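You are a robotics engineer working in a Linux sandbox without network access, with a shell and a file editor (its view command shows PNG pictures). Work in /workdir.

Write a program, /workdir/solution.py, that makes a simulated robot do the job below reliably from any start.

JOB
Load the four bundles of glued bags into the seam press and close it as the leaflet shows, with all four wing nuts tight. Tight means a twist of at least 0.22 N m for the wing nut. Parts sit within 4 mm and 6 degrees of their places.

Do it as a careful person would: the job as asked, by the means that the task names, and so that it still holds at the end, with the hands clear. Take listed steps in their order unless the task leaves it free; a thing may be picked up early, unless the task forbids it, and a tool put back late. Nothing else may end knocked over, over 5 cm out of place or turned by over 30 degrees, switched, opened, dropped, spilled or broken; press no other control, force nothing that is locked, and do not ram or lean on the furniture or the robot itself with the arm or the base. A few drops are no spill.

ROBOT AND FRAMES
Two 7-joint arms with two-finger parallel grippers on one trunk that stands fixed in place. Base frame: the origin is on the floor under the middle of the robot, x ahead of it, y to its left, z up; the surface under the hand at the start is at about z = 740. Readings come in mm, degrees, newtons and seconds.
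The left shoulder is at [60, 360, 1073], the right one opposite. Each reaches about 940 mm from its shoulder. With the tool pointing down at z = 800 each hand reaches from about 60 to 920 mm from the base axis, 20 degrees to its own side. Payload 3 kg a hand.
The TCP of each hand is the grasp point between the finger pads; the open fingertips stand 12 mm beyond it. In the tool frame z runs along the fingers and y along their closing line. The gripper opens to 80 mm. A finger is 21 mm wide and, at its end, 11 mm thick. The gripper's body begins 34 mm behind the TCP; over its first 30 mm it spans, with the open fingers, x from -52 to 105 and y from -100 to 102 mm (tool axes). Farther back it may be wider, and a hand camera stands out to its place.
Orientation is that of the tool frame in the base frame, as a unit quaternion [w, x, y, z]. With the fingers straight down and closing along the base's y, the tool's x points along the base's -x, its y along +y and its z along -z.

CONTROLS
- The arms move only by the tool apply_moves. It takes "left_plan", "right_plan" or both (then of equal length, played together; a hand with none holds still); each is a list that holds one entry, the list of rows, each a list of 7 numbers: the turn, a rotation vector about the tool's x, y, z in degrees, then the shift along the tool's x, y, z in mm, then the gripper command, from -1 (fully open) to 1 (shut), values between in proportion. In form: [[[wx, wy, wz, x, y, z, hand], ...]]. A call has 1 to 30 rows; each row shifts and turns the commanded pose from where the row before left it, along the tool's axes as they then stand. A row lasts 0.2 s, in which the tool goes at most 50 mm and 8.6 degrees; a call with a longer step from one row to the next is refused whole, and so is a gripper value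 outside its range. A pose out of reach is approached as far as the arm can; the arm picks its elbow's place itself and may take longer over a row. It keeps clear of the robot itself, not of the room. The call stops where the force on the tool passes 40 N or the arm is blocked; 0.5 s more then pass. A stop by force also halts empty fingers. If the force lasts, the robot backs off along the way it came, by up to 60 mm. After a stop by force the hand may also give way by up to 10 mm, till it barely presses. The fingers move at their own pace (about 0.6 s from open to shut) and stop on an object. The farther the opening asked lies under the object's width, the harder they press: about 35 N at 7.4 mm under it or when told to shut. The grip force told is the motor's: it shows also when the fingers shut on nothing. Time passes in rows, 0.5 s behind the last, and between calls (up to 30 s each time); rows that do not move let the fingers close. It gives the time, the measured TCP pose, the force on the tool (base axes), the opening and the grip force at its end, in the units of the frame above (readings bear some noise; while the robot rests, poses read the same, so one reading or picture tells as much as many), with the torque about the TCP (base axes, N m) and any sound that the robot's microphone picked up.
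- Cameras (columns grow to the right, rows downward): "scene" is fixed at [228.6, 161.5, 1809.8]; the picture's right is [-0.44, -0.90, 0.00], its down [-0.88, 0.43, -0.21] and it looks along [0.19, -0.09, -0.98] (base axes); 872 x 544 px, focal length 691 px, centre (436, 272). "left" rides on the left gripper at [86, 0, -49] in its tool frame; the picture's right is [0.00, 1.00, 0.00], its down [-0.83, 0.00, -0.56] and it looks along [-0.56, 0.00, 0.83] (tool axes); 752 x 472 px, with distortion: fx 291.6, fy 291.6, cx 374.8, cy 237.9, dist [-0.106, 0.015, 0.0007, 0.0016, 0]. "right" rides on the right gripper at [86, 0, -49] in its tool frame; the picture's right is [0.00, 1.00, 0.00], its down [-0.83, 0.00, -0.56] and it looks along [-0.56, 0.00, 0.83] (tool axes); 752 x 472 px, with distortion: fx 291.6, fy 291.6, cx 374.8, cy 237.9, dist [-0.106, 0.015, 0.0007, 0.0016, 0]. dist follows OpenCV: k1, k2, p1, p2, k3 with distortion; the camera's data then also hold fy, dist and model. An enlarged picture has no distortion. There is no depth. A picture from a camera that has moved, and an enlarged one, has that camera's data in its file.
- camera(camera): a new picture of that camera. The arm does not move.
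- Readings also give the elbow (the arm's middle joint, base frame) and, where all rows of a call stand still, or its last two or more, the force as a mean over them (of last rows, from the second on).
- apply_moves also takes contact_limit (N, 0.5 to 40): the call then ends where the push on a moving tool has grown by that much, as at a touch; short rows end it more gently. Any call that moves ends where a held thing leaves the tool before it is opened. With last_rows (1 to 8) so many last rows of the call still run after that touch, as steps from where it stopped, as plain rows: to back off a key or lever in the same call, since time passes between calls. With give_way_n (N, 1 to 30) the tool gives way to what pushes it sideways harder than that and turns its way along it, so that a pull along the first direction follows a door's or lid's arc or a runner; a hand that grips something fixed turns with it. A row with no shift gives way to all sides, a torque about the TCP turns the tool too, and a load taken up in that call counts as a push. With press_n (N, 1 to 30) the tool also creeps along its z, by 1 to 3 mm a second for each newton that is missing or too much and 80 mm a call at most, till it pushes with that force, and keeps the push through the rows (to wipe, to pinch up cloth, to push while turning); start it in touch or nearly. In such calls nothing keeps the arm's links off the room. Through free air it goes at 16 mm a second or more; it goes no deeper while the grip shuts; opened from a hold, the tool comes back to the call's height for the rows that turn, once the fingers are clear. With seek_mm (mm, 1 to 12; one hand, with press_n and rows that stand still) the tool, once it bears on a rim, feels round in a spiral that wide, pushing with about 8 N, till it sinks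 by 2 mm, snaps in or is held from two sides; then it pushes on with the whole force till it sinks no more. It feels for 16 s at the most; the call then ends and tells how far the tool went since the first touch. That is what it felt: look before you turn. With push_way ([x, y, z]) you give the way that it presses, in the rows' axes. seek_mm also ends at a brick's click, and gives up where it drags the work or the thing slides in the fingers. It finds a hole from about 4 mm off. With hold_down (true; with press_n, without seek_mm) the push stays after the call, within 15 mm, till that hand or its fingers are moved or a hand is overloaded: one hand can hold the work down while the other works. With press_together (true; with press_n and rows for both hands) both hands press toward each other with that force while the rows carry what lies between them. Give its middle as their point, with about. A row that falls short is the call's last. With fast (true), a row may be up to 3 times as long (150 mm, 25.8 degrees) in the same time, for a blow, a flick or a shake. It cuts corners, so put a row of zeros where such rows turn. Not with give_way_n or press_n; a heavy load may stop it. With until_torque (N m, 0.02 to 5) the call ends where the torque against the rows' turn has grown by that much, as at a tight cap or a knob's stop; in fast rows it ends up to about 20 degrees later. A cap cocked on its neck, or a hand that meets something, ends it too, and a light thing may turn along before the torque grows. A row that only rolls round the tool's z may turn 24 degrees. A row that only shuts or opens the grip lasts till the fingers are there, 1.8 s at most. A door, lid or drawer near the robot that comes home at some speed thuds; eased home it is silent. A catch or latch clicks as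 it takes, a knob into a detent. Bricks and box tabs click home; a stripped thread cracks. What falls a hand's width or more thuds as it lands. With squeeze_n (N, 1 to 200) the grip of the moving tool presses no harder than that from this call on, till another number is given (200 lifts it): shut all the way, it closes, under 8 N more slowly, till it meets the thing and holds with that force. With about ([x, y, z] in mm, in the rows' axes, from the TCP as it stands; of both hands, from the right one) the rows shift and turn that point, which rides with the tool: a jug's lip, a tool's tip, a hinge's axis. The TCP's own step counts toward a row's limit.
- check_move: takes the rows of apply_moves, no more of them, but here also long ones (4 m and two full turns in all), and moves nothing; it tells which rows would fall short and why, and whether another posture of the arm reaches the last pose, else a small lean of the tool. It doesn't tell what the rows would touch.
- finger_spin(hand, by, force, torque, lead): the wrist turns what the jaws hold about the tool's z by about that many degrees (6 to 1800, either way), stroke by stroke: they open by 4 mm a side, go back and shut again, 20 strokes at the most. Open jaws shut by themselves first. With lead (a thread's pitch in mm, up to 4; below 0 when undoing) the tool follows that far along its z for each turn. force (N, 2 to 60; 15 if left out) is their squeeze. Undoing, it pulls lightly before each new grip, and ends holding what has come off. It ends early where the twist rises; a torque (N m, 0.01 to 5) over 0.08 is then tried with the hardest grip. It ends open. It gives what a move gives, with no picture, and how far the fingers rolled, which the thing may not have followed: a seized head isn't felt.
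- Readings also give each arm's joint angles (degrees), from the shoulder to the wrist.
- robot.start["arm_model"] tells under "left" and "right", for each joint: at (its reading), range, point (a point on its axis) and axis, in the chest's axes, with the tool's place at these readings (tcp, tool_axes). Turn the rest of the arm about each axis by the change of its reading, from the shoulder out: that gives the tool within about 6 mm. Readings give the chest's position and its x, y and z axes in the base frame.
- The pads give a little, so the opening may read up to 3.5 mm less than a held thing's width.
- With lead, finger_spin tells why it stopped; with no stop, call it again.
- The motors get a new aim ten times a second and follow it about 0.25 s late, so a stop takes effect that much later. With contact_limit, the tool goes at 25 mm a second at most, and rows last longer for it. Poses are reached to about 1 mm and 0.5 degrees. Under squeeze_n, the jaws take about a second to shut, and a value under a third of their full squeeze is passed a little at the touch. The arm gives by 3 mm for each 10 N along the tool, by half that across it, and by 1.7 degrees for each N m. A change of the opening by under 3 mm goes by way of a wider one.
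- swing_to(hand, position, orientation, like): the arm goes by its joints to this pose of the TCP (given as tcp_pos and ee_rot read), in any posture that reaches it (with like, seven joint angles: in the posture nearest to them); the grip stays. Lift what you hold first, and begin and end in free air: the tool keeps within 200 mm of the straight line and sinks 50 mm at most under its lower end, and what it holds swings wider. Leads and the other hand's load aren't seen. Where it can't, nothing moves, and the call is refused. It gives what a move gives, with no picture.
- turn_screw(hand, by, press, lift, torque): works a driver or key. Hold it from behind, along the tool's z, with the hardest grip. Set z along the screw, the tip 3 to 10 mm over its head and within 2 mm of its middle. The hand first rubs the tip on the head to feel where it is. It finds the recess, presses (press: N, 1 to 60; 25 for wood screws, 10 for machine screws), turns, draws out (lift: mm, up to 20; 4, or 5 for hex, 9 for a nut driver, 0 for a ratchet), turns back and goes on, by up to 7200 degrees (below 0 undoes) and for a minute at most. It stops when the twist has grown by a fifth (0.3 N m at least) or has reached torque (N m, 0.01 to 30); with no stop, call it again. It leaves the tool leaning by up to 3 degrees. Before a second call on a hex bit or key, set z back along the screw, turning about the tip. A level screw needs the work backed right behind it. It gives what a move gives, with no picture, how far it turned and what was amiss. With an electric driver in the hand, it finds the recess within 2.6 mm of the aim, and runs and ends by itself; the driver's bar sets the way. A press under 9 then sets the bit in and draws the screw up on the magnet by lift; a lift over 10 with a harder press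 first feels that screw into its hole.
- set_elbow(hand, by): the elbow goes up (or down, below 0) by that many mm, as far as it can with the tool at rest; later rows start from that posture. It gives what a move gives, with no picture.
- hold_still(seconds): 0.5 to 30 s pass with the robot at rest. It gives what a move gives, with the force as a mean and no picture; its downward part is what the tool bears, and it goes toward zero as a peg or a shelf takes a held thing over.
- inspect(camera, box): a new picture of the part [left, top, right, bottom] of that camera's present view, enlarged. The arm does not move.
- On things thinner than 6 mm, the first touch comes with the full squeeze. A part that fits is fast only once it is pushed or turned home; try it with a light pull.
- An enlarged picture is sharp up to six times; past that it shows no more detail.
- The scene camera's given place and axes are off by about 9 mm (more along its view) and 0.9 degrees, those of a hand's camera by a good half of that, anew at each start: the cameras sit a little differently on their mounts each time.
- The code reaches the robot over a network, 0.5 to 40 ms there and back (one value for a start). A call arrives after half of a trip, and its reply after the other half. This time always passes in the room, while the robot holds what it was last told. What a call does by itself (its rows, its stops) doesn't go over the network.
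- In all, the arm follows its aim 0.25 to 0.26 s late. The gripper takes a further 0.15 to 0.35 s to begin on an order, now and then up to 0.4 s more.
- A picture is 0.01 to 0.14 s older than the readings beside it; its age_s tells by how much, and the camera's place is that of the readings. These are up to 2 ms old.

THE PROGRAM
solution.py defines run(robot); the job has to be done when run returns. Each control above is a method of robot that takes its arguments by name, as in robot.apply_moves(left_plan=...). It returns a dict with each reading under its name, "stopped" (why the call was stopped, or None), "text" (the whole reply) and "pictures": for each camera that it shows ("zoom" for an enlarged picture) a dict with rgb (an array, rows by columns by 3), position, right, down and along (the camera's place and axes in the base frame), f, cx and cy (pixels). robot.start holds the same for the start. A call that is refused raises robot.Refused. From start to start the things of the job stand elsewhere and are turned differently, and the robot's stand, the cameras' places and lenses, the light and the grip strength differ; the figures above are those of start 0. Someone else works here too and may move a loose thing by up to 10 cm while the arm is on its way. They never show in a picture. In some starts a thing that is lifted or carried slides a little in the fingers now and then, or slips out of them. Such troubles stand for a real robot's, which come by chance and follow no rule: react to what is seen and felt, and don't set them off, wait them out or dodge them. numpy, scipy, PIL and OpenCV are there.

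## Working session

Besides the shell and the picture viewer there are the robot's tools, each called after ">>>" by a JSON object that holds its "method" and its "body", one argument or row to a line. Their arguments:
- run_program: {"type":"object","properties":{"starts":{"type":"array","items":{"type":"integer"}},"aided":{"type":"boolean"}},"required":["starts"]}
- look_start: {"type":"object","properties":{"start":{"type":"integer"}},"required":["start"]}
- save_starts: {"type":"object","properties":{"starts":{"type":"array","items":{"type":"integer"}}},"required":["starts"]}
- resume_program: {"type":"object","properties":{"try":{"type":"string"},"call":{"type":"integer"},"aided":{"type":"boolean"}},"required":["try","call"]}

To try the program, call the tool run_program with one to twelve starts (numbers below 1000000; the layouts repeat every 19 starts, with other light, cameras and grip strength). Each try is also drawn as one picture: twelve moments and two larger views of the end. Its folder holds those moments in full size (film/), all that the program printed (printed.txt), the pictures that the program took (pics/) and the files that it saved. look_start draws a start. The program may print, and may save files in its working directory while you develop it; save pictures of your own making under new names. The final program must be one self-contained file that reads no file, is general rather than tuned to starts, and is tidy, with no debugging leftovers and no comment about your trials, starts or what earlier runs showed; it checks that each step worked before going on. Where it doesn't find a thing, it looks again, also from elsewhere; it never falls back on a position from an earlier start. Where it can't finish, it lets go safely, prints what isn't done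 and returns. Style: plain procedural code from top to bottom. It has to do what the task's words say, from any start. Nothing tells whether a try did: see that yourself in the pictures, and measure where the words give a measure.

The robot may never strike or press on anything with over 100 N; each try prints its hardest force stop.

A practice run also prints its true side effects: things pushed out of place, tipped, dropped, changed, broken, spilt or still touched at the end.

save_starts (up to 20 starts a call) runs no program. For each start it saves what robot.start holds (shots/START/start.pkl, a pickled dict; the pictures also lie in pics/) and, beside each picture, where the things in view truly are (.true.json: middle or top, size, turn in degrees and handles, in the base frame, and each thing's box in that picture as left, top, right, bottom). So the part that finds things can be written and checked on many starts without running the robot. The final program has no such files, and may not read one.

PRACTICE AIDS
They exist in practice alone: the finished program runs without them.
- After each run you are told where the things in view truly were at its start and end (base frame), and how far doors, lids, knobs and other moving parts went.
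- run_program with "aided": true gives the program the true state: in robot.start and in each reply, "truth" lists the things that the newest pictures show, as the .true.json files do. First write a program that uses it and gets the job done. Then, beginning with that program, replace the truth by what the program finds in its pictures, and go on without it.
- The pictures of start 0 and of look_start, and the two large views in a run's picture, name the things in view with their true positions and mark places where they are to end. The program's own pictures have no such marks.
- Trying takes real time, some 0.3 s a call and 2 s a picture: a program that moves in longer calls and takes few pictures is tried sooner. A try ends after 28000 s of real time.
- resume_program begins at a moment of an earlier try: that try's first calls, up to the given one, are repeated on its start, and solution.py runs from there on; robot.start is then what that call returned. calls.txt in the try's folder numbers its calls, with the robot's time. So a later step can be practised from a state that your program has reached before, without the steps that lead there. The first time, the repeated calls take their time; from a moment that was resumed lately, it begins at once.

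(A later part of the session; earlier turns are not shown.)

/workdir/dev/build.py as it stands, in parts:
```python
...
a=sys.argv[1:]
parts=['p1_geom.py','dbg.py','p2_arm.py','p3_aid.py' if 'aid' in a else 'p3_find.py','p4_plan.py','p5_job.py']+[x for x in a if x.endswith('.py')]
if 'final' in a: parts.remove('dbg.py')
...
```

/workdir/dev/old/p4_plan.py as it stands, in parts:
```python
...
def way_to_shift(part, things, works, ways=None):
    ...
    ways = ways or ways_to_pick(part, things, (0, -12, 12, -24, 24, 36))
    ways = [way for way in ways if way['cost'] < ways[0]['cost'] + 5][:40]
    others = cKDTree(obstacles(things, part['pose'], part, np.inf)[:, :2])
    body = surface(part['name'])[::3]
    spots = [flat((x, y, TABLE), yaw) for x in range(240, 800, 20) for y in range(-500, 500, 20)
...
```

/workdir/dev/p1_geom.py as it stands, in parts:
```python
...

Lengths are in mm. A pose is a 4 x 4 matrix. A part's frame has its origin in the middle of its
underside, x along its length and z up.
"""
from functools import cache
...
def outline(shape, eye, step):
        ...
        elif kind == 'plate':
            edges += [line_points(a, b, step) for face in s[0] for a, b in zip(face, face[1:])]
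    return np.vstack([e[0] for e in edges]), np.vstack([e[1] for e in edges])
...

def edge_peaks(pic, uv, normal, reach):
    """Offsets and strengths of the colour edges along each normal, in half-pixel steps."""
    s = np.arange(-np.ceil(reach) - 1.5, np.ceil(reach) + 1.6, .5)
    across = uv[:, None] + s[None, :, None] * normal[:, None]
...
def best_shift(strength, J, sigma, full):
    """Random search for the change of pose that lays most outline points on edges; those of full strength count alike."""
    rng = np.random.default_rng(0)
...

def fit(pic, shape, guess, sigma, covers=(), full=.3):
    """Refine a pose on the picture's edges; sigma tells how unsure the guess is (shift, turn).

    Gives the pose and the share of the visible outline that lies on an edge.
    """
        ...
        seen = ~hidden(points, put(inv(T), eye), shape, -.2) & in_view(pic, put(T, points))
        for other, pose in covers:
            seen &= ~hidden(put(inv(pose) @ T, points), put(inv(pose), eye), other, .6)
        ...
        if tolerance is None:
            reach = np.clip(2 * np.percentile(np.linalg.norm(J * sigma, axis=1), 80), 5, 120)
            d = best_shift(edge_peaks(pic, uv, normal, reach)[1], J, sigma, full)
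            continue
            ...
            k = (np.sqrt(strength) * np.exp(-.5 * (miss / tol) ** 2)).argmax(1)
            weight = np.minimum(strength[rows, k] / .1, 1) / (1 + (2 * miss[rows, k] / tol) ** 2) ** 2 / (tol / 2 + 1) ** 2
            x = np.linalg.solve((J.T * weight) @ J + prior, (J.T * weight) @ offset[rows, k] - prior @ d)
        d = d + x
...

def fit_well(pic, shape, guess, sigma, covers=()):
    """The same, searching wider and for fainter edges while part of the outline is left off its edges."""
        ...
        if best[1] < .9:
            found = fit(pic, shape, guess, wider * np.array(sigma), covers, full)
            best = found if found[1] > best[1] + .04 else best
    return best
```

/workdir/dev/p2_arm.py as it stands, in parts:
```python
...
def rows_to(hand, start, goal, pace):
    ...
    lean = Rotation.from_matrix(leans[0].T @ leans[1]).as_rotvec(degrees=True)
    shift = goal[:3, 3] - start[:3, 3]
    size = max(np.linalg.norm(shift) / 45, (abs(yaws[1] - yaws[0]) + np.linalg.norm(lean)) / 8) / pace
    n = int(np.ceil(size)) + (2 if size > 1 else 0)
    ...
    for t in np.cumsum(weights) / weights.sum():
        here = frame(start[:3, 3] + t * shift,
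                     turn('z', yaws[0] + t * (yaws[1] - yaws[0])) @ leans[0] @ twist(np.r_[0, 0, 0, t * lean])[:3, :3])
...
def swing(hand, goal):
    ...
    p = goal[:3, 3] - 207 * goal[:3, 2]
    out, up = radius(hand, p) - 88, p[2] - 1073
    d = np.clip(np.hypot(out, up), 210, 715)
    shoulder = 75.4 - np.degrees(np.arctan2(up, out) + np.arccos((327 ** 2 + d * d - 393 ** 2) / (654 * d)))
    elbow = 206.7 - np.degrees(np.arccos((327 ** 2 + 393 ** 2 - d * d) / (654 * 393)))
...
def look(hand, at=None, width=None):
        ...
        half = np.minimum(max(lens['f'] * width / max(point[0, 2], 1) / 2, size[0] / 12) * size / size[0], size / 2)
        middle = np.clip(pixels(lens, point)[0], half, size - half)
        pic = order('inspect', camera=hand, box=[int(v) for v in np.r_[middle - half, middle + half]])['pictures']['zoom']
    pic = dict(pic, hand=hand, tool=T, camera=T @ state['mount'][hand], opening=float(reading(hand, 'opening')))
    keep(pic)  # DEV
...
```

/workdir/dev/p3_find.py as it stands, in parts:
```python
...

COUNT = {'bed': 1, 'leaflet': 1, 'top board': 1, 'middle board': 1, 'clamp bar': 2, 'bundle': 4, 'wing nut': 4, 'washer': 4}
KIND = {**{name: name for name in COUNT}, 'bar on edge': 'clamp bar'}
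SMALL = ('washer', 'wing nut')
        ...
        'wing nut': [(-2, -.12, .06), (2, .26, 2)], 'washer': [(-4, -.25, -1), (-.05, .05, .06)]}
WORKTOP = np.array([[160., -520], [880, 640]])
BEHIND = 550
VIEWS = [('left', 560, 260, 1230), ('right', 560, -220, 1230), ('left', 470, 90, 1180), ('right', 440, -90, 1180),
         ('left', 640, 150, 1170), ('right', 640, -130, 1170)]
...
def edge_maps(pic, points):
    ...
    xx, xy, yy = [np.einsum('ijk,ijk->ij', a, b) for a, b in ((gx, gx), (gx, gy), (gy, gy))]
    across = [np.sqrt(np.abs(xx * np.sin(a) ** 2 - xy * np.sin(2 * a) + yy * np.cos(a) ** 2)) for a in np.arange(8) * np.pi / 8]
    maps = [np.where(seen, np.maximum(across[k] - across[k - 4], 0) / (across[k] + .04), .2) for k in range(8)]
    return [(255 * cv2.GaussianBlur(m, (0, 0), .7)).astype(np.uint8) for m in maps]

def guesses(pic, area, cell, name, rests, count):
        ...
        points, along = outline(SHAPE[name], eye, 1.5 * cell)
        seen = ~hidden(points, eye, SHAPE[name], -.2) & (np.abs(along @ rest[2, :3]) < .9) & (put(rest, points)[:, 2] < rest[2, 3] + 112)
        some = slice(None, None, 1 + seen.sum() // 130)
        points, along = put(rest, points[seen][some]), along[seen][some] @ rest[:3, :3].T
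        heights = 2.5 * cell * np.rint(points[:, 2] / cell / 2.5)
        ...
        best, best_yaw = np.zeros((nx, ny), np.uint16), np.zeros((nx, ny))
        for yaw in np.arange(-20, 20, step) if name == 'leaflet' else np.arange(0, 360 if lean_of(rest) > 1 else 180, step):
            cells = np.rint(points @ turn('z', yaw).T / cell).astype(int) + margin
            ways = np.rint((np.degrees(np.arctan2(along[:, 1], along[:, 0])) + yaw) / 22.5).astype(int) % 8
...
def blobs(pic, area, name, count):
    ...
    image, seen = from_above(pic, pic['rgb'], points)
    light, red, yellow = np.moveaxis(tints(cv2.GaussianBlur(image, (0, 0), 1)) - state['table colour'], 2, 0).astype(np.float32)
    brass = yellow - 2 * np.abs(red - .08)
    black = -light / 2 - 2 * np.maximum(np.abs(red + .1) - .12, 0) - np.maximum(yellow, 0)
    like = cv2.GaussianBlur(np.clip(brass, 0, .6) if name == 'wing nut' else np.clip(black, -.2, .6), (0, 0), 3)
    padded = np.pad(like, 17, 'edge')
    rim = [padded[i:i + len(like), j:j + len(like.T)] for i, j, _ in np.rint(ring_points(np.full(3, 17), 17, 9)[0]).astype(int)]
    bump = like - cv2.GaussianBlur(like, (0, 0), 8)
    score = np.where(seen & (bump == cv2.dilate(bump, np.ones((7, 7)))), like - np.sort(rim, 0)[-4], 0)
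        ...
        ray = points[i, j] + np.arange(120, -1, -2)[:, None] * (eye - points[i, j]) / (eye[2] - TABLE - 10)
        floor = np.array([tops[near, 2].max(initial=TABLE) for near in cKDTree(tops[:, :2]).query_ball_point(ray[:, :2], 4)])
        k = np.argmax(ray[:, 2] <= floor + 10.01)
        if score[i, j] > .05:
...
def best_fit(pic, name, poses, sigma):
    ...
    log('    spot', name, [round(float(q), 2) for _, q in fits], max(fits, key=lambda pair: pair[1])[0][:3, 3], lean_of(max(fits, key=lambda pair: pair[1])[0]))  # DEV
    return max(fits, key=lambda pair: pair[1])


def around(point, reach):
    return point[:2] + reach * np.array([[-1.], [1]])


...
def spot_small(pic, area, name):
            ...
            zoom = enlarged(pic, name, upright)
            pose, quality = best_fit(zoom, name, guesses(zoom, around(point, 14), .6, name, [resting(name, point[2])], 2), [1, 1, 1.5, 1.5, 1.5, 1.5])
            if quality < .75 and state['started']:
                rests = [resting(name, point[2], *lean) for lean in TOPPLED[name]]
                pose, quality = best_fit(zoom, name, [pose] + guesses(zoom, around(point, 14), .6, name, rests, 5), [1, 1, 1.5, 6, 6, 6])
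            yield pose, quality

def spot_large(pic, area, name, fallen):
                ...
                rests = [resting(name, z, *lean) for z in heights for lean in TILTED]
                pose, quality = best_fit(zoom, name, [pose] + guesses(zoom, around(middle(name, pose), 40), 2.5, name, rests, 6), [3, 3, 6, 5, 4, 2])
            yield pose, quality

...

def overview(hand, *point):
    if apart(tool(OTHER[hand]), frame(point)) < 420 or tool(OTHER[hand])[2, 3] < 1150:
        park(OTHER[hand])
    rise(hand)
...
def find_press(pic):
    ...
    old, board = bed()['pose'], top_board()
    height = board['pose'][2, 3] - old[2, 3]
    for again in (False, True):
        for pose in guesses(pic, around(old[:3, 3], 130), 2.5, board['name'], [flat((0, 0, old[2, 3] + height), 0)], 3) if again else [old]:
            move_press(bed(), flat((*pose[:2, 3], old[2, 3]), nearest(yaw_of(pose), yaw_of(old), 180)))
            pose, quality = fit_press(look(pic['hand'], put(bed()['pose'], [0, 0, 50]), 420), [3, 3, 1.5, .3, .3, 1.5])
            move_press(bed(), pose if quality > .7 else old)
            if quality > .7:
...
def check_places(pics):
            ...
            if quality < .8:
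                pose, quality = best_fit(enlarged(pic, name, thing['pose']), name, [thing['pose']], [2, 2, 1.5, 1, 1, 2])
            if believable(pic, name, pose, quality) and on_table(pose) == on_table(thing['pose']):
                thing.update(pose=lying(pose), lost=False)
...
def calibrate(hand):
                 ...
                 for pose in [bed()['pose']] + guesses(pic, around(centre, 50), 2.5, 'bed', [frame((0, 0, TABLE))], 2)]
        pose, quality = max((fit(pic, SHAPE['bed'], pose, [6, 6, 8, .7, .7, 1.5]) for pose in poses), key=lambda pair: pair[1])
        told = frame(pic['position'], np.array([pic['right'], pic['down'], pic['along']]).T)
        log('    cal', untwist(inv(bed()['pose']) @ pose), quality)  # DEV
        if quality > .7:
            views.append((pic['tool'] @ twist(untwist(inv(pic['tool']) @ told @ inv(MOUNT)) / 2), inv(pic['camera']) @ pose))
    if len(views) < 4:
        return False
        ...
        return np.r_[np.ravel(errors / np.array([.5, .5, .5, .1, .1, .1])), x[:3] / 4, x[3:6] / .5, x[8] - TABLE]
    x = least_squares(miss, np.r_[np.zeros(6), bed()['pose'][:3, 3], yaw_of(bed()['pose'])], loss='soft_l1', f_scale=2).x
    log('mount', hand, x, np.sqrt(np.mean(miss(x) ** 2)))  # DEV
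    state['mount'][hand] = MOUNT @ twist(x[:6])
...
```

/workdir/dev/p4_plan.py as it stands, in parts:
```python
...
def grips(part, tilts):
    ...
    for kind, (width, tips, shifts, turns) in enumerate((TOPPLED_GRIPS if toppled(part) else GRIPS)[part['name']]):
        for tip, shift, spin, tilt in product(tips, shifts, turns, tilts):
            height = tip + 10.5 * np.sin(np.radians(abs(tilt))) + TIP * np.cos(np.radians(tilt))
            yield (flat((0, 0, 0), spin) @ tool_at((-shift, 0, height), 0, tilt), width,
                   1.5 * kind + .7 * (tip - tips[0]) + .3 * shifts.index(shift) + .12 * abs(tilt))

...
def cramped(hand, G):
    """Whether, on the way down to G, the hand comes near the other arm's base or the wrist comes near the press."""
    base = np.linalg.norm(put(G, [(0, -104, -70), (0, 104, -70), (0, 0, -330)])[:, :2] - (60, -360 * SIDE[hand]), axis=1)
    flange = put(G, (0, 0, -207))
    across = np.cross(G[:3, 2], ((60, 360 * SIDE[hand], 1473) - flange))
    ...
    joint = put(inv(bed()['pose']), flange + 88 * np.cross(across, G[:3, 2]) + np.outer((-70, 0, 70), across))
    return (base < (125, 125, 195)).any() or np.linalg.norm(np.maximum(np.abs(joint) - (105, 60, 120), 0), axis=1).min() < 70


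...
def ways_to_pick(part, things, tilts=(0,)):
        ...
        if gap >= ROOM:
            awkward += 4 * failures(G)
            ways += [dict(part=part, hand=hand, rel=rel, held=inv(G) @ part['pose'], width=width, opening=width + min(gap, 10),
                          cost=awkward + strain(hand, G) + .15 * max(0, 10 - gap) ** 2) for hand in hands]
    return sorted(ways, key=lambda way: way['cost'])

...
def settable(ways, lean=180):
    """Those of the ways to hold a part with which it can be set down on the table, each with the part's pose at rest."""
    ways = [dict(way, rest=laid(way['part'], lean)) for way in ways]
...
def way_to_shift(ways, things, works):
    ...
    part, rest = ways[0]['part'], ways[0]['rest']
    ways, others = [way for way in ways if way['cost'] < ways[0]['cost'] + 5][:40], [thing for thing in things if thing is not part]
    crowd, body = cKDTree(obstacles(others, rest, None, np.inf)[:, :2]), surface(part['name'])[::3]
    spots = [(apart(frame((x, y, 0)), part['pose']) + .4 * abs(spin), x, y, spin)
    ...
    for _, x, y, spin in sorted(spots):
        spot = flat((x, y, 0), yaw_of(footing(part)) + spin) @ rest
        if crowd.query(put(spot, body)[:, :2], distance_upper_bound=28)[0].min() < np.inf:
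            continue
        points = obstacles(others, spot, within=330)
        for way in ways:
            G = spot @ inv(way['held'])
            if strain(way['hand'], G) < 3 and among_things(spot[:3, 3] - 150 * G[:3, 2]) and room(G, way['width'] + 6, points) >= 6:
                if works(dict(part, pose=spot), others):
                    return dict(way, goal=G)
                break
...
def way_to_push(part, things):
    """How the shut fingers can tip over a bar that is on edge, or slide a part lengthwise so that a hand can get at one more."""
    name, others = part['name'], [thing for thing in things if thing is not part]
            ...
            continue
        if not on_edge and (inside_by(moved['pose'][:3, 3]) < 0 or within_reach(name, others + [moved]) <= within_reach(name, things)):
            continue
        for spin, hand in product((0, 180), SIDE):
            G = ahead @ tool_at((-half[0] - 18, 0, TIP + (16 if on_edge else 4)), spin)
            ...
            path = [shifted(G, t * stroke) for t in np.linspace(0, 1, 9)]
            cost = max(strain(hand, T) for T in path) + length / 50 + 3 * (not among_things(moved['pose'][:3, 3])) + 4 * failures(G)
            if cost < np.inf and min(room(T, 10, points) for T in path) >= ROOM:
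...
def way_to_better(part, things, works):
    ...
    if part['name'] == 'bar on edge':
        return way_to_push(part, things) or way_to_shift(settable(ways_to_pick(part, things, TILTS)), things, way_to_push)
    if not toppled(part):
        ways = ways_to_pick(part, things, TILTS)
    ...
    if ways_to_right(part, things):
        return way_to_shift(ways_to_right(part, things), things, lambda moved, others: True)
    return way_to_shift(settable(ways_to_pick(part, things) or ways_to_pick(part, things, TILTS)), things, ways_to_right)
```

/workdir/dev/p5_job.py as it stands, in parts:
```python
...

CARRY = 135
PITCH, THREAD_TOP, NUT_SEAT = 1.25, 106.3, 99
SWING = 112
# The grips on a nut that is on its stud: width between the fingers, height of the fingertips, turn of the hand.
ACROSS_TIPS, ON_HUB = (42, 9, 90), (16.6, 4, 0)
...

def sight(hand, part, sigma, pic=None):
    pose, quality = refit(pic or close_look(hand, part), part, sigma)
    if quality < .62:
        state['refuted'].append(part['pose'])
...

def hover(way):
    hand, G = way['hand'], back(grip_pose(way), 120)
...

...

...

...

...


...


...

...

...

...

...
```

```bash
cd /workdir/dev; cat ed.py; python - <<'E'
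from ed import sub, rep
g='p1_geom.py'
sub(g,'''Lengths are in mm. A pose is a 4 x 4 matrix. A part's frame has its origin in the middle of its
underside, x along its length and z up.
"""''','''The parts are found by fitting their outlines to the hand cameras' pictures. Each is picked, brought
over its place under the eye of a camera, lowered by feel and then looked at. The wing nuts are
tightened crosswise till each holds against the twist. After a setback the hand is emptied and
everything is looked at anew.

Lengths are in mm and angles in degrees. A pose is a 4 x 4 matrix. A part's frame has its origin in
the middle of its underside, x along its length and z up.

A thing is a dict: its name and pose, whether it is loaded (in the press) and whether it is lost.
A way is a dict that tells how a part is handled: the part, the hand, the tool's pose relative to the
part (rel), the part's pose in the tool (held), and the width between the fingers.
"""''')
sub(g,"edges += [line_points(a, b, step) for face in s[0] for a, b in zip(face, face[1:])]","edges += [line_points(a, b, step) for side in s[0] for a, b in zip(side, side[1:])]")
sub(g,'''def edge_peaks(pic, uv, normal, reach):''','''def edge_peaks(pic, uv, normal, span):''')
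sub(g,"s = np.arange(-np.ceil(reach) - 1.5, np.ceil(reach) + 1.6, .5)","s = np.arange(-np.ceil(span) - 1.5, np.ceil(span) + 1.6, .5)")
sub(g,'''"""Random search for the change of pose that lays most outline points on edges; those of full strength count alike."""''','''"""Random search for the change of pose that lays most outline points on edges, each counted up to full strength."""''')
sub(g,"def fit(pic, shape, guess, sigma, covers=(), full=.3):","def fit(pic, shape, guess, sigma, others=(), full=.3):")
sub(g,'''    Gives the pose and the share of the visible outline that lies on an edge.''','''    Gives the pose and its quality: the share of the outline, where the other shapes don't hide it, that lies on an edge.''')
sub(g,'''    Gives the pose and its quality: the share of the outline, where the other shapes don't hide it, that lies on an edge.''','''    Gives the pose and its quality: the share of the outline, not hidden by the other shapes, that lies on an edge.''')
sub(g,"        for other, pose in covers:","        for other, pose in others:")
sub(g,'''            reach = np.clip(2 * np.percentile(np.linalg.norm(J * sigma, axis=1), 80), 5, 120)
            d = best_shift(edge_peaks(pic, uv, normal, reach)[1], J, sigma, full)''','''            span = np.clip(2 * np.percentile(np.linalg.norm(J * sigma, axis=1), 80), 5, 120)
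            d = best_shift(edge_peaks(pic, uv, normal, span)[1], J, sigma, full)''')
sub(g,'''            weight = np.minimum(strength[rows, k] / .1, 1) / (1 + (2 * miss[rows, k] / tol) ** 2) ** 2 / (tol / 2 + 1) ** 2
''','''            doubt = (1 + (2 * miss[rows, k] / tol) ** 2) * (tol / 2 + 1)
            weight = np.minimum(strength[rows, k] / .1, 1) / doubt ** 2
''')
sub(g,"def fit_well(pic, shape, guess, sigma, covers=()):","def fit_well(pic, shape, guess, sigma, others=()):")
sub(g,'''            found = fit(pic, shape, guess, wider * np.array(sigma), covers, full)
            best = found if found[1] > best[1] + .04 else best
    return best
''','''            found = fit(pic, shape, guess, wider * np.array(sigma), others, full)
            best = found if found[1] > best[1] + .04 else best
    return best


def best_of(fits):
    return max(fits, key=lambda found: found[1])
''')
sub(g,'''"""Random search for the change of pose that lays most outline points on edges, each counted up to full strength."""''','''"""Random search for the change of pose that lays most outline points on edges; their strength counts up to full."""''')

a='p2_arm.py'
sub(a,'''    shift = goal[:3, 3] - start[:3, 3]
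    size = max(np.linalg.norm(shift) / 45,''','''    travel = goal[:3, 3] - start[:3, 3]
    size = max(np.linalg.norm(travel) / 45,''')
sub(a,"here = frame(start[:3, 3] + t * shift,","here = frame(start[:3, 3] + t * travel,")
sub(a,'''    out, up = radius(hand, p) - 88, p[2] - 1073
    d = np.clip(np.hypot(out, up), 210, 715)
    shoulder = 75.4 - np.degrees(np.arctan2(up, out)''','''    out, high = radius(hand, p) - 88, p[2] - 1073
    d = np.clip(np.hypot(out, high), 210, 715)
    shoulder = 75.4 - np.degrees(np.arctan2(high, out)''')
sub(a,'''        middle = np.clip(pixels(lens, point)[0], half, size - half)
        pic = order('inspect', camera=hand, box=[int(v) for v in np.r_[middle - half, middle + half]])['pictures']['zoom']
''','''        centre = np.clip(pixels(lens, point)[0], half, size - half)
        corners = [int(v) for v in np.r_[centre - half, centre + half]]
        pic = order('inspect', camera=hand, box=corners)['pictures']['zoom']
''')

f='p3_find.py'
sub(f,"""COUNT = {'bed': 1, 'leaflet': 1, 'top board': 1, 'middle board': 1, 'clamp bar': 2, 'bundle': 4, 'wing nut': 4, 'washer': 4}""","""COUNT = {'bed': 1, 'leaflet': 1, 'top board': 1, 'middle board': 1, 'clamp bar': 2, 'bundle': 4,
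         'wing nut': 4, 'washer': 4}""")
sub(f,'''WORKTOP = np.array([[160., -520], [880, 640]])
BEHIND = 550
''','''# The area that is searched, the x beyond which the leaflet is looked for, and the places to look from.
WORKTOP = np.array([[160., -520], [880, 640]])
BEHIND = 550
''')
sub(f,'''    across = [np.sqrt(np.abs(xx * np.sin(a) ** 2 - xy * np.sin(2 * a) + yy * np.cos(a) ** 2)) for a in np.arange(8) * np.pi / 8]
''','''    across = [np.sqrt(np.abs(xx * np.sin(a) ** 2 - xy * np.sin(2 * a) + yy * np.cos(a) ** 2))
              for a in np.arange(8) * np.pi / 8]
''')
sub(f,'''        seen = ~hidden(points, eye, SHAPE[name], -.2) & (np.abs(along @ rest[2, :3]) < .9) & (put(rest, points)[:, 2] < rest[2, 3] + 112)
''','''        seen = ~hidden(points, eye, SHAPE[name], -.2) & (np.abs(along @ rest[2, :3]) < .9)
        seen &= put(rest, points)[:, 2] < rest[2, 3] + 112
''')
sub(f,'''        for yaw in np.arange(-20, 20, step) if name == 'leaflet' else np.arange(0, 360 if lean_of(rest) > 1 else 180, step):
''','''        first, last = (-20, 20) if name == 'leaflet' else (0, 360 if lean_of(rest) > 1 else 180)
        for yaw in np.arange(first, last, step):
''')
sub(f,'''    light, red, yellow = np.moveaxis(tints(cv2.GaussianBlur(image, (0, 0), 1)) - state['table colour'], 2, 0).astype(np.float32)
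''','''    tint = tints(cv2.GaussianBlur(image, (0, 0), 1)) - state['table colour']
    light, red, yellow = np.moveaxis(tint, 2, 0).astype(np.float32)
''')
sub(f,'''    padded = np.pad(like, 17, 'edge')
    rim = [padded[i:i + len(like), j:j + len(like.T)] for i, j, _ in np.rint(ring_points(np.full(3, 17), 17, 9)[0]).astype(int)]
''','''    padded, circle = np.pad(like, 17, 'edge'), np.rint(ring_points(np.full(3, 17), 17, 9)[0]).astype(int)
    rim = [padded[i:i + len(like), j:j + len(like.T)] for i, j, _ in circle]
''')
sub(f,'''        floor = np.array([tops[near, 2].max(initial=TABLE) for near in cKDTree(tops[:, :2]).query_ball_point(ray[:, :2], 4)])
''','''        under = cKDTree(tops[:, :2]).query_ball_point(ray[:, :2], 4)
        floor = np.array([tops[near, 2].max(initial=TABLE) for near in under])
''')
sub(f,'''        if KIND[thing['name']] == KIND[name] and name not in SMALL and not thing['loaded'] and apart(thing['pose'], pose) < 20 \\
                and abs(nearest(yaw_of(inv(thing['pose']) @ pose), 0, 180)) < 6 and not on_table(pose):
            return True
''','''        alike = KIND[thing['name']] == KIND[name] and name not in SMALL and not thing['loaded']
        in_line = apart(thing['pose'], pose) < 20 and abs(nearest(yaw_of(inv(thing['pose']) @ pose), 0, 180)) < 6
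        if alike and in_line and not on_table(pose):
            return True
''')
sub(f,'''    return max(fits, key=lambda pair: pair[1])


def around(point, reach):
    return point[:2] + reach * np.array([[-1.], [1]])
''','''    return best_of(fits)


def around(point, distance):
    return point[:2] + distance * np.array([[-1.], [1]])
''')
sub(f,'''            pose, quality = best_fit(zoom, name, guesses(zoom, around(point, 14), .6, name, [resting(name, point[2])], 2), [1, 1, 1.5, 1.5, 1.5, 1.5])
''','''            poses = guesses(zoom, around(point, 14), .6, name, [resting(name, point[2])], 2)
            pose, quality = best_fit(zoom, name, poses, [1, 1, 1.5, 1.5, 1.5, 1.5])
''')
sub(f,'''                pose, quality = best_fit(zoom, name, [pose] + guesses(zoom, around(point, 14), .6, name, rests, 5), [1, 1, 1.5, 6, 6, 6])
''','''                poses = [pose] + guesses(zoom, around(point, 14), .6, name, rests, 5)
                pose, quality = best_fit(zoom, name, poses, [1, 1, 1.5, 6, 6, 6])
''')
sub(f,'''                pose, quality = best_fit(zoom, name, [pose] + guesses(zoom, around(middle(name, pose), 40), 2.5, name, rests, 6), [3, 3, 6, 5, 4, 2])
''','''                poses = [pose] + guesses(zoom, around(middle(name, pose), 40), 2.5, name, rests, 6)
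                pose, quality = best_fit(zoom, name, poses, [3, 3, 6, 5, 4, 2])
''')
sub(f,'''def overview(hand, *point):
''','''def overview(hand, *point):
    """A wide picture of the table from a point above it; the table's colour is taken from it."""
''')
sub(f,'''    height = board['pose'][2, 3] - old[2, 3]
    for again in (False, True):
        for pose in guesses(pic, around(old[:3, 3], 130), 2.5, board['name'], [flat((0, 0, old[2, 3] + height), 0)], 3) if again else [old]:
            move_press(bed(), flat((*pose[:2, 3], old[2, 3]), nearest(yaw_of(pose), yaw_of(old), 180)))
            pose, quality = fit_press(look(pic['hand'], put(bed()['pose'], [0, 0, 50]), 420), [3, 3, 1.5, .3, .3, 1.5])
''','''    rests = [frame((0, 0, board['pose'][2, 3]))]
    for again in (False, True):
        for pose in guesses(pic, around(old[:3, 3], 130), 2.5, board['name'], rests, 3) if again else [old]:
            move_press(bed(), flat((*pose[:2, 3], old[2, 3]), nearest(yaw_of(pose), yaw_of(old), 180)))
            pose, quality = fit_press(look(pic['hand'], put(bed()['pose'], [0, 0, 50]), 420), [3, 3, 1.5, .3, .3, 1.5])
''')
sub(f,'''                pose, quality = best_fit(enlarged(pic, name, thing['pose']), name, [thing['pose']], [2, 2, 1.5, 1, 1, 2])
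''','''                zoom = enlarged(pic, name, thing['pose'])
                pose, quality = best_fit(zoom, name, [thing['pose']], [2, 2, 1.5, 1, 1, 2])
''')
sub(f,'''        pose, quality = max((fit(pic, SHAPE['bed'], pose, [6, 6, 8, .7, .7, 1.5]) for pose in poses), key=lambda pair: pair[1])
''','''        pose, quality = best_of(fit(pic, SHAPE['bed'], pose, [6, 6, 8, .7, .7, 1.5]) for pose in poses)
''')
sub(f,'''            views.append((pic['tool'] @ twist(untwist(inv(pic['tool']) @ told @ inv(MOUNT)) / 2), inv(pic['camera']) @ pose))
''','''            between = pic['tool'] @ twist(untwist(inv(pic['tool']) @ told @ inv(MOUNT)) / 2)
            views.append((between, inv(pic['camera']) @ pose))
''')
sub(f,'''    x = least_squares(miss, np.r_[np.zeros(6), bed()['pose'][:3, 3], yaw_of(bed()['pose'])], loss='soft_l1', f_scale=2).x
''','''
    start = np.r_[np.zeros(6), bed()['pose'][:3, 3], yaw_of(bed()['pose'])]
    x = least_squares(miss, start, loss='soft_l1', f_scale=2).x
''')

p='p4_plan.py'
sub(p,'''        for tip, shift, spin, tilt in product(tips, shifts, turns, tilts):''','''        for tip, along, spin, tilt in product(tips, shifts, turns, tilts):''')
sub(p,"tool_at((-shift, 0, height), 0, tilt), width,","tool_at((-along, 0, height), 0, tilt), width,")
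sub(p,".3 * shifts.index(shift)",".3 * shifts.index(along)")
sub(p,'''    base = np.linalg.norm(put(G, [(0, -104, -70), (0, 104, -70), (0, 0, -330)])[:, :2] - (60, -360 * SIDE[hand]), axis=1)
''','''    outermost = put(G, [(0, -104, -70), (0, 104, -70), (0, 0, -330)])
    to_base = np.linalg.norm(outermost[:, :2] - (60, -360 * SIDE[hand]), axis=1)
''')
sub(p,'''    return (base < (125, 125, 195)).any() or np.linalg.norm(np.maximum(np.abs(joint) - (105, 60, 120), 0), axis=1).min() < 70
''','''    to_press = np.linalg.norm(np.maximum(np.abs(joint) - (105, 60, 120), 0), axis=1)
    return (to_base < (125, 125, 195)).any() or to_press.min() < 70
''')
sub(p,'''            awkward += 4 * failures(G)
            ways += [dict(part=part, hand=hand, rel=rel, held=inv(G) @ part['pose'], width=width, opening=width + min(gap, 10),
                          cost=awkward + strain(hand, G) + .15 * max(0, 10 - gap) ** 2) for hand in hands]
''','''            awkward += 4 * failures(G) + .15 * max(0, 10 - gap) ** 2
            ways += [dict(part=part, hand=hand, rel=rel, held=inv(G) @ part['pose'], width=width,
                          opening=width + min(gap, 10), cost=awkward + strain(hand, G)) for hand in hands]
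''')
sub(p,'''"""Those of the ways to hold a part with which it can be set down on the table, each with the part's pose at rest."""''','''"""Those ways to hold a part with which it can be set down on the table, each with the part's pose at rest."""''')
sub(p,'''    ways, others = [way for way in ways if way['cost'] < ways[0]['cost'] + 5][:40], [thing for thing in things if thing is not part]
''','''    ways = [way for way in ways if way['cost'] < ways[0]['cost'] + 5][:40]
    others = [thing for thing in things if thing is not part]
''')
sub(p,'''        spot = flat((x, y, 0), yaw_of(footing(part)) + spin) @ rest
        if crowd.query(put(spot, body)[:, :2], distance_upper_bound=28)[0].min() < np.inf:
            continue
        points = obstacles(others, spot, within=330)
        for way in ways:
            G = spot @ inv(way['held'])
            if strain(way['hand'], G) < 3 and among_things(spot[:3, 3] - 150 * G[:3, 2]) and room(G, way['width'] + 6, points) >= 6:
                if works(dict(part, pose=spot), others):
''','''        pose = flat((x, y, 0), yaw_of(footing(part)) + spin) @ rest
        if crowd.query(put(pose, body)[:, :2], distance_upper_bound=28)[0].min() < np.inf:
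            continue
        points = obstacles(others, pose, within=330)
        for way in ways:
            G = pose @ inv(way['held'])
            reachable = strain(way['hand'], G) < 3 and among_things(pose[:3, 3] - 150 * G[:3, 2])
            if reachable and room(G, way['width'] + 6, points) >= 6:
                if works(dict(part, pose=pose), others):
''')
sub(p,'''"""How the shut fingers can tip over a bar that is on edge, or slide a part lengthwise so that a hand can get at one more."""''','''"""How the shut fingers can tip over a bar that is on edge, or slide a part lengthwise to free one of its kind."""''')
sub(p,'''        if not on_edge and (inside_by(moved['pose'][:3, 3]) < 0 or within_reach(name, others + [moved]) <= within_reach(name, things)):
            continue
''','''        end = moved['pose'][:3, 3]
        if not on_edge and (inside_by(end) < 0 or within_reach(name, others + [moved]) <= within_reach(name, things)):
            continue
''')
sub(p,'''3 * (not among_things(moved['pose'][:3, 3])) + 4 * failures(G)''','''3 * (not among_things(end)) + 4 * failures(G)''')
sub(p,'''        return way_to_push(part, things) or way_to_shift(settable(ways_to_pick(part, things, TILTS)), things, way_to_push)
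''','''        return (way_to_push(part, things)
                or way_to_shift(settable(ways_to_pick(part, things, TILTS)), things, way_to_push))
''')
sub(p,'''lambda moved, others: True)
    return way_to_shift(settable(ways_to_pick(part, things) or ways_to_pick(part, things, TILTS)), things, ways_to_right)''','''lambda *_: True)
    ways = ways_to_pick(part, things) or ways_to_pick(part, things, TILTS)
    return way_to_shift(settable(ways), things, ways_to_right)''')

j='p5_job.py'
sub(j,'''CARRY = 135
PITCH, THREAD_TOP, NUT_SEAT = 1.25, 106.3, 99
SWING = 112
''','''# Heights over the table: a carried part's underside, and a nut's where it takes the thread and on its washer.
CARRY, THREAD_TOP, NUT_SEAT = 135, 106.3, 99
PITCH = 1.25
# How far the wrist turns to each side of its middle.
SWING = 112
''')
sub(j,'''def sight(hand, part, sigma, pic=None):
''','''def sight(hand, part, sigma, pic=None):
    """Measure a loose part anew, from close by."""
''')
sub(j,'''def hover(way):
''','''def hover(way):
    """Bring the open fingers high over a part, with the other hand out of the way."""
''')
sub(j,'''    sight(hand, part, [4, 4, 4, 2, 2, 2] if toppled(part) else [4, 4, 1.5, .3, .3, 3], None if part['name'] in SMALL else pic)
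''','''    sigma = [4, 4, 4, 2, 2, 2] if toppled(part) else [4, 4, 1.5, .3, .3, 3]
    sight(hand, part, sigma, None if part['name'] in SMALL else pic)
''')
sub(j,'''    across = np.abs(way['held'][1, :3]) if part['name'] != 'washer' else np.zeros(3)
    sigma = np.r_[2 - 1.6 * across, .5 + 1.5 * across] if part['name'] != 'washer' else np.array([1.5, 1.5, 2, 1.5, 1.5, .01])
    pose, quality = max((fit_well(pic, SHAPE[part['name']], part['pose'], sigma * [1, 1, 1, k, k, k]) for k in (.5, 3)), key=lambda pair: pair[1])
''','''    across = np.abs(way['held'][1, :3])
    sigma = np.r_[1.5, 1.5, 2, 1.5, 1.5, .01] if part['name'] == 'washer' else np.r_[2 - 1.6 * across, .5 + 1.5 * across]
    pose, quality = best_of(fit_well(pic, SHAPE[part['name']], part['pose'], sigma * [1, 1, 1, k, k, k])
                            for k in (.5, 3))
''')
sub(j,'''    across = np.abs(way['held'][1, :3])
    sigma = np.r_[1.5, 1.5, 2, 1.5, 1.5, .01] if part['name'] == 'washer' else np.r_[2 - 1.6 * across, .5 + 1.5 * across]
''','''    across = np.abs(way['held'][1, :3])
    sigma = np.r_[2 - 1.6 * across, .5 + 1.5 * across]
    if part['name'] == 'washer':
        sigma = np.array([1.5, 1.5, 2, 1.5, 1.5, .01])
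''')
sub(j,'''def let_go(way, gap=5):
''','''def let_go(way, gap=5):
    """Open the fingers by a little, and draw them back."""
''')
sub(j,'''def lay_bundle(way, place):
''','''def lay_bundle(way, place):
    """Lower a bundle into its pocket, guided by a picture that shows both."""
''')
sub(j,'''def lay_bar(way, place):
''','''def lay_bar(way, place):
    """Hold a bar beside its two studs, so that one picture shows it and them; then lower it onto them."""
''')
sub(j,'''    seen, quality = fit_well(pic, stud(0, 0, place[2, 3] + 1), foot, [2, 2, 1, .03, .03, .01], [(SHAPE[part['name']], part['pose'])])
''','''    in_hand = [(SHAPE[part['name']], part['pose'])]
    seen, quality = fit_well(pic, stud(0, 0, place[2, 3] + 1), foot, [2, 2, 1, .03, .03, .01], in_hand)
''')
sub(j,'''def lay_washer(way, place):
''','''def lay_washer(way, place):
    """Lower a washer onto its stud, feeling for the stud if the washer meets its top."""
''')
sub(j,'''    way.update(width=width, opening=width + 10, rel=min(rels, key=lambda rel: abs(wrist(way['hand'], way['part']['pose'] @ rel) - 25)))
''','''    rel = min(rels, key=lambda rel: abs(wrist(way['hand'], way['part']['pose'] @ rel) - 25))
    way.update(width=width, opening=width + 10, rel=rel)
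''')
sub(j,'''"""With the open fingers round a nut, turn it down in half turns; gives the angle at which the twist rose, if it did."""''','''"""Turn down the nut between the open fingers, stroke by stroke; gives the angle at which the twist rose, if any."""''')
sub(j,'''        angle, stopped = roll(hand, min(wrist(hand, tool(hand)) + SWING, most - turned), step, until_torque=torque, give_way_n=30)
''','''        stroke = min(wrist(hand, tool(hand)) + SWING, most - turned)
        angle, stopped = roll(hand, stroke, step, until_torque=torque, give_way_n=30)
''')
sub(j,'''        play(hand, [np.r_[0, 0, 0, .7 * off @ tool(hand)[:3, :3]]] + [[0, 0, -22.5, 0, 0, 0]] * 8 + [np.zeros(6)] * 2, give_way_n=30)
''','''        onto_nut, half_turn_back = [np.r_[0, 0, 0, .7 * off @ tool(hand)[:3, :3]]], [[0, 0, -22.5, 0, 0, 0]] * 8
        play(hand, onto_nut + half_turn_back + [np.zeros(6)] * 2, give_way_n=30)
''')
sub(j,'''def lay_nut(way, place):
''','''def lay_nut(way, place):
    """Set a nut on its stud, with the wrist wound up for a long first turn, and screw it on."""
''')
sub(j,'''        if not move_aside(part for part in loose_parts() if part['name'] not in STACK and not easy_to_take(part, state['things'], 6)):
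''','''        later = [part for part in loose_parts() if part['name'] not in STACK]
        if not move_aside(part for part in later if not easy_to_take(part, state['things'], 6)):
''')
sub(j,'''def neighbours(parts):
    """The loose parts that lie close to any of these, the nearest first."""
    gaps = [(cKDTree(put(part['pose'], surface(part['name']))).query(put(other['pose'], surface(other['name'])))[0].min(), other)
            for part in parts for other in loose_parts() if other is not part]
''','''def gap_between(part, other):
    points = [put(thing['pose'], surface(thing['name'])) for thing in (part, other)]
    return cKDTree(points[0]).query(points[1])[0].min()


def neighbours(parts):
    """The loose parts that lie close to any of these, the nearest first."""
    gaps = [(gap_between(part, other), other) for part in parts for other in loose_parts() if other is not part]
''')
sub(j,'''def put_in(way, place, lay):
''','''def put_in(way, place, lay):
    """Bring a part to its place, unless it has fallen right there, and check it; tells whether it is there now."""
''')
sub(j,'''        elif not (move_aside(wanted, lambda moved, others: best_way([moved], others, 8)) or move_aside(neighbours(wanted))):
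            survey()
''','''        elif not move_aside(wanted, lambda moved, others: best_way([moved], others, 8)):
            if not move_aside(neighbours(wanted)):
                survey()
''')
sub(j,'''    pose, quality = max((fit(pic, SHAPE['wing nut'], pose, [1.5, 1.5, 1, .3, .3, 6], covers(nut)) for pose in poses), key=lambda pair: pair[1])
''','''    pose, quality = best_of(fit(pic, SHAPE['wing nut'], pose, [1.5, 1.5, 1, .3, .3, 6], covers(nut)) for pose in poses)
''')
sub(j,'''    for rounds in range(12):
        checkpoint(16 + rounds)  # DEV
''','''    for _ in range(12):
        checkpoint(16 + _)  # DEV
''')
sub(j,'''TIGHT = .4
''','''# The twist, in N m, that each nut must hold: well over the 0.22 that is asked for.
TIGHT = .4
''')
sub(j,'''    tighten_all([min(loaded('wing nut'), key=lambda nut: apart(nut['pose'], bed()['pose'] @ place)) for _, place, _ in STEPS[-4:]])
''','''    seats = [bed()['pose'] @ place for name, place, _ in STEPS if name == 'wing nut']
    tighten_all([min(loaded('wing nut'), key=lambda nut: apart(nut['pose'], place)) for place in seats])
''')
sub(j,'''    print('Not done: ' + ', '.join(undone) + '.' if undone else 'The press is loaded and closed, and all four wing nuts are tight.')
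''','''    if undone:
        print('Not done: ' + ', '.join(undone) + '.')
    else:
        print('The press is loaded and closed, and all four wing nuts are tight.')
''')
E
python build.py final; python lint.py
```

```text
def sub(f,a,b):
    s=open(f).read(); assert s.count(a)==1,(f,a,s.count(a)); open(f,'w').write(s.replace(a,b))
def rep(f,first,nxt,new):
    s=open(f).read(); assert s.count(first)==1,(f,first); a=s.index(first); b=s.index(nxt,a+5) if nxt else len(s)
    open(f,'w').write(s[:a]+new+s[b:])
unused top {'run'}
no doc: ['run']
```

```bash
cd /workdir/dev; export OMP_NUM_THREADS=1; python build.py; timeout 500 python tplan.py 0 5 2>&1 | tail -8 | cut -c1-200; df -h /workdir | tail -1; du -sh /workdir/runs
```

```text
0 14.8 [washer [289, -89] -> [540, -40] l c0 g10 t0] [wing nut [269, 88] -> [480, 260] l c1.8 g10 t0] b38r [clamp bar [513, 90] -> [560, -160] l c9.8 g3.5 t0] b38l b8l b8l
5 14.8 [washer [217, 17] -> [320, -180] l c1.6 g9.1 t12] b38l [clamp bar [495, 62] -> [320, -240] l c0 g10 t0] b38l b8r [bundle [286, -385] -> [300, -380] l c2 g10 t12] b50l
/dev/vda        252G  5.4G   76G   7% /
3.9G	/workdir/runs
```

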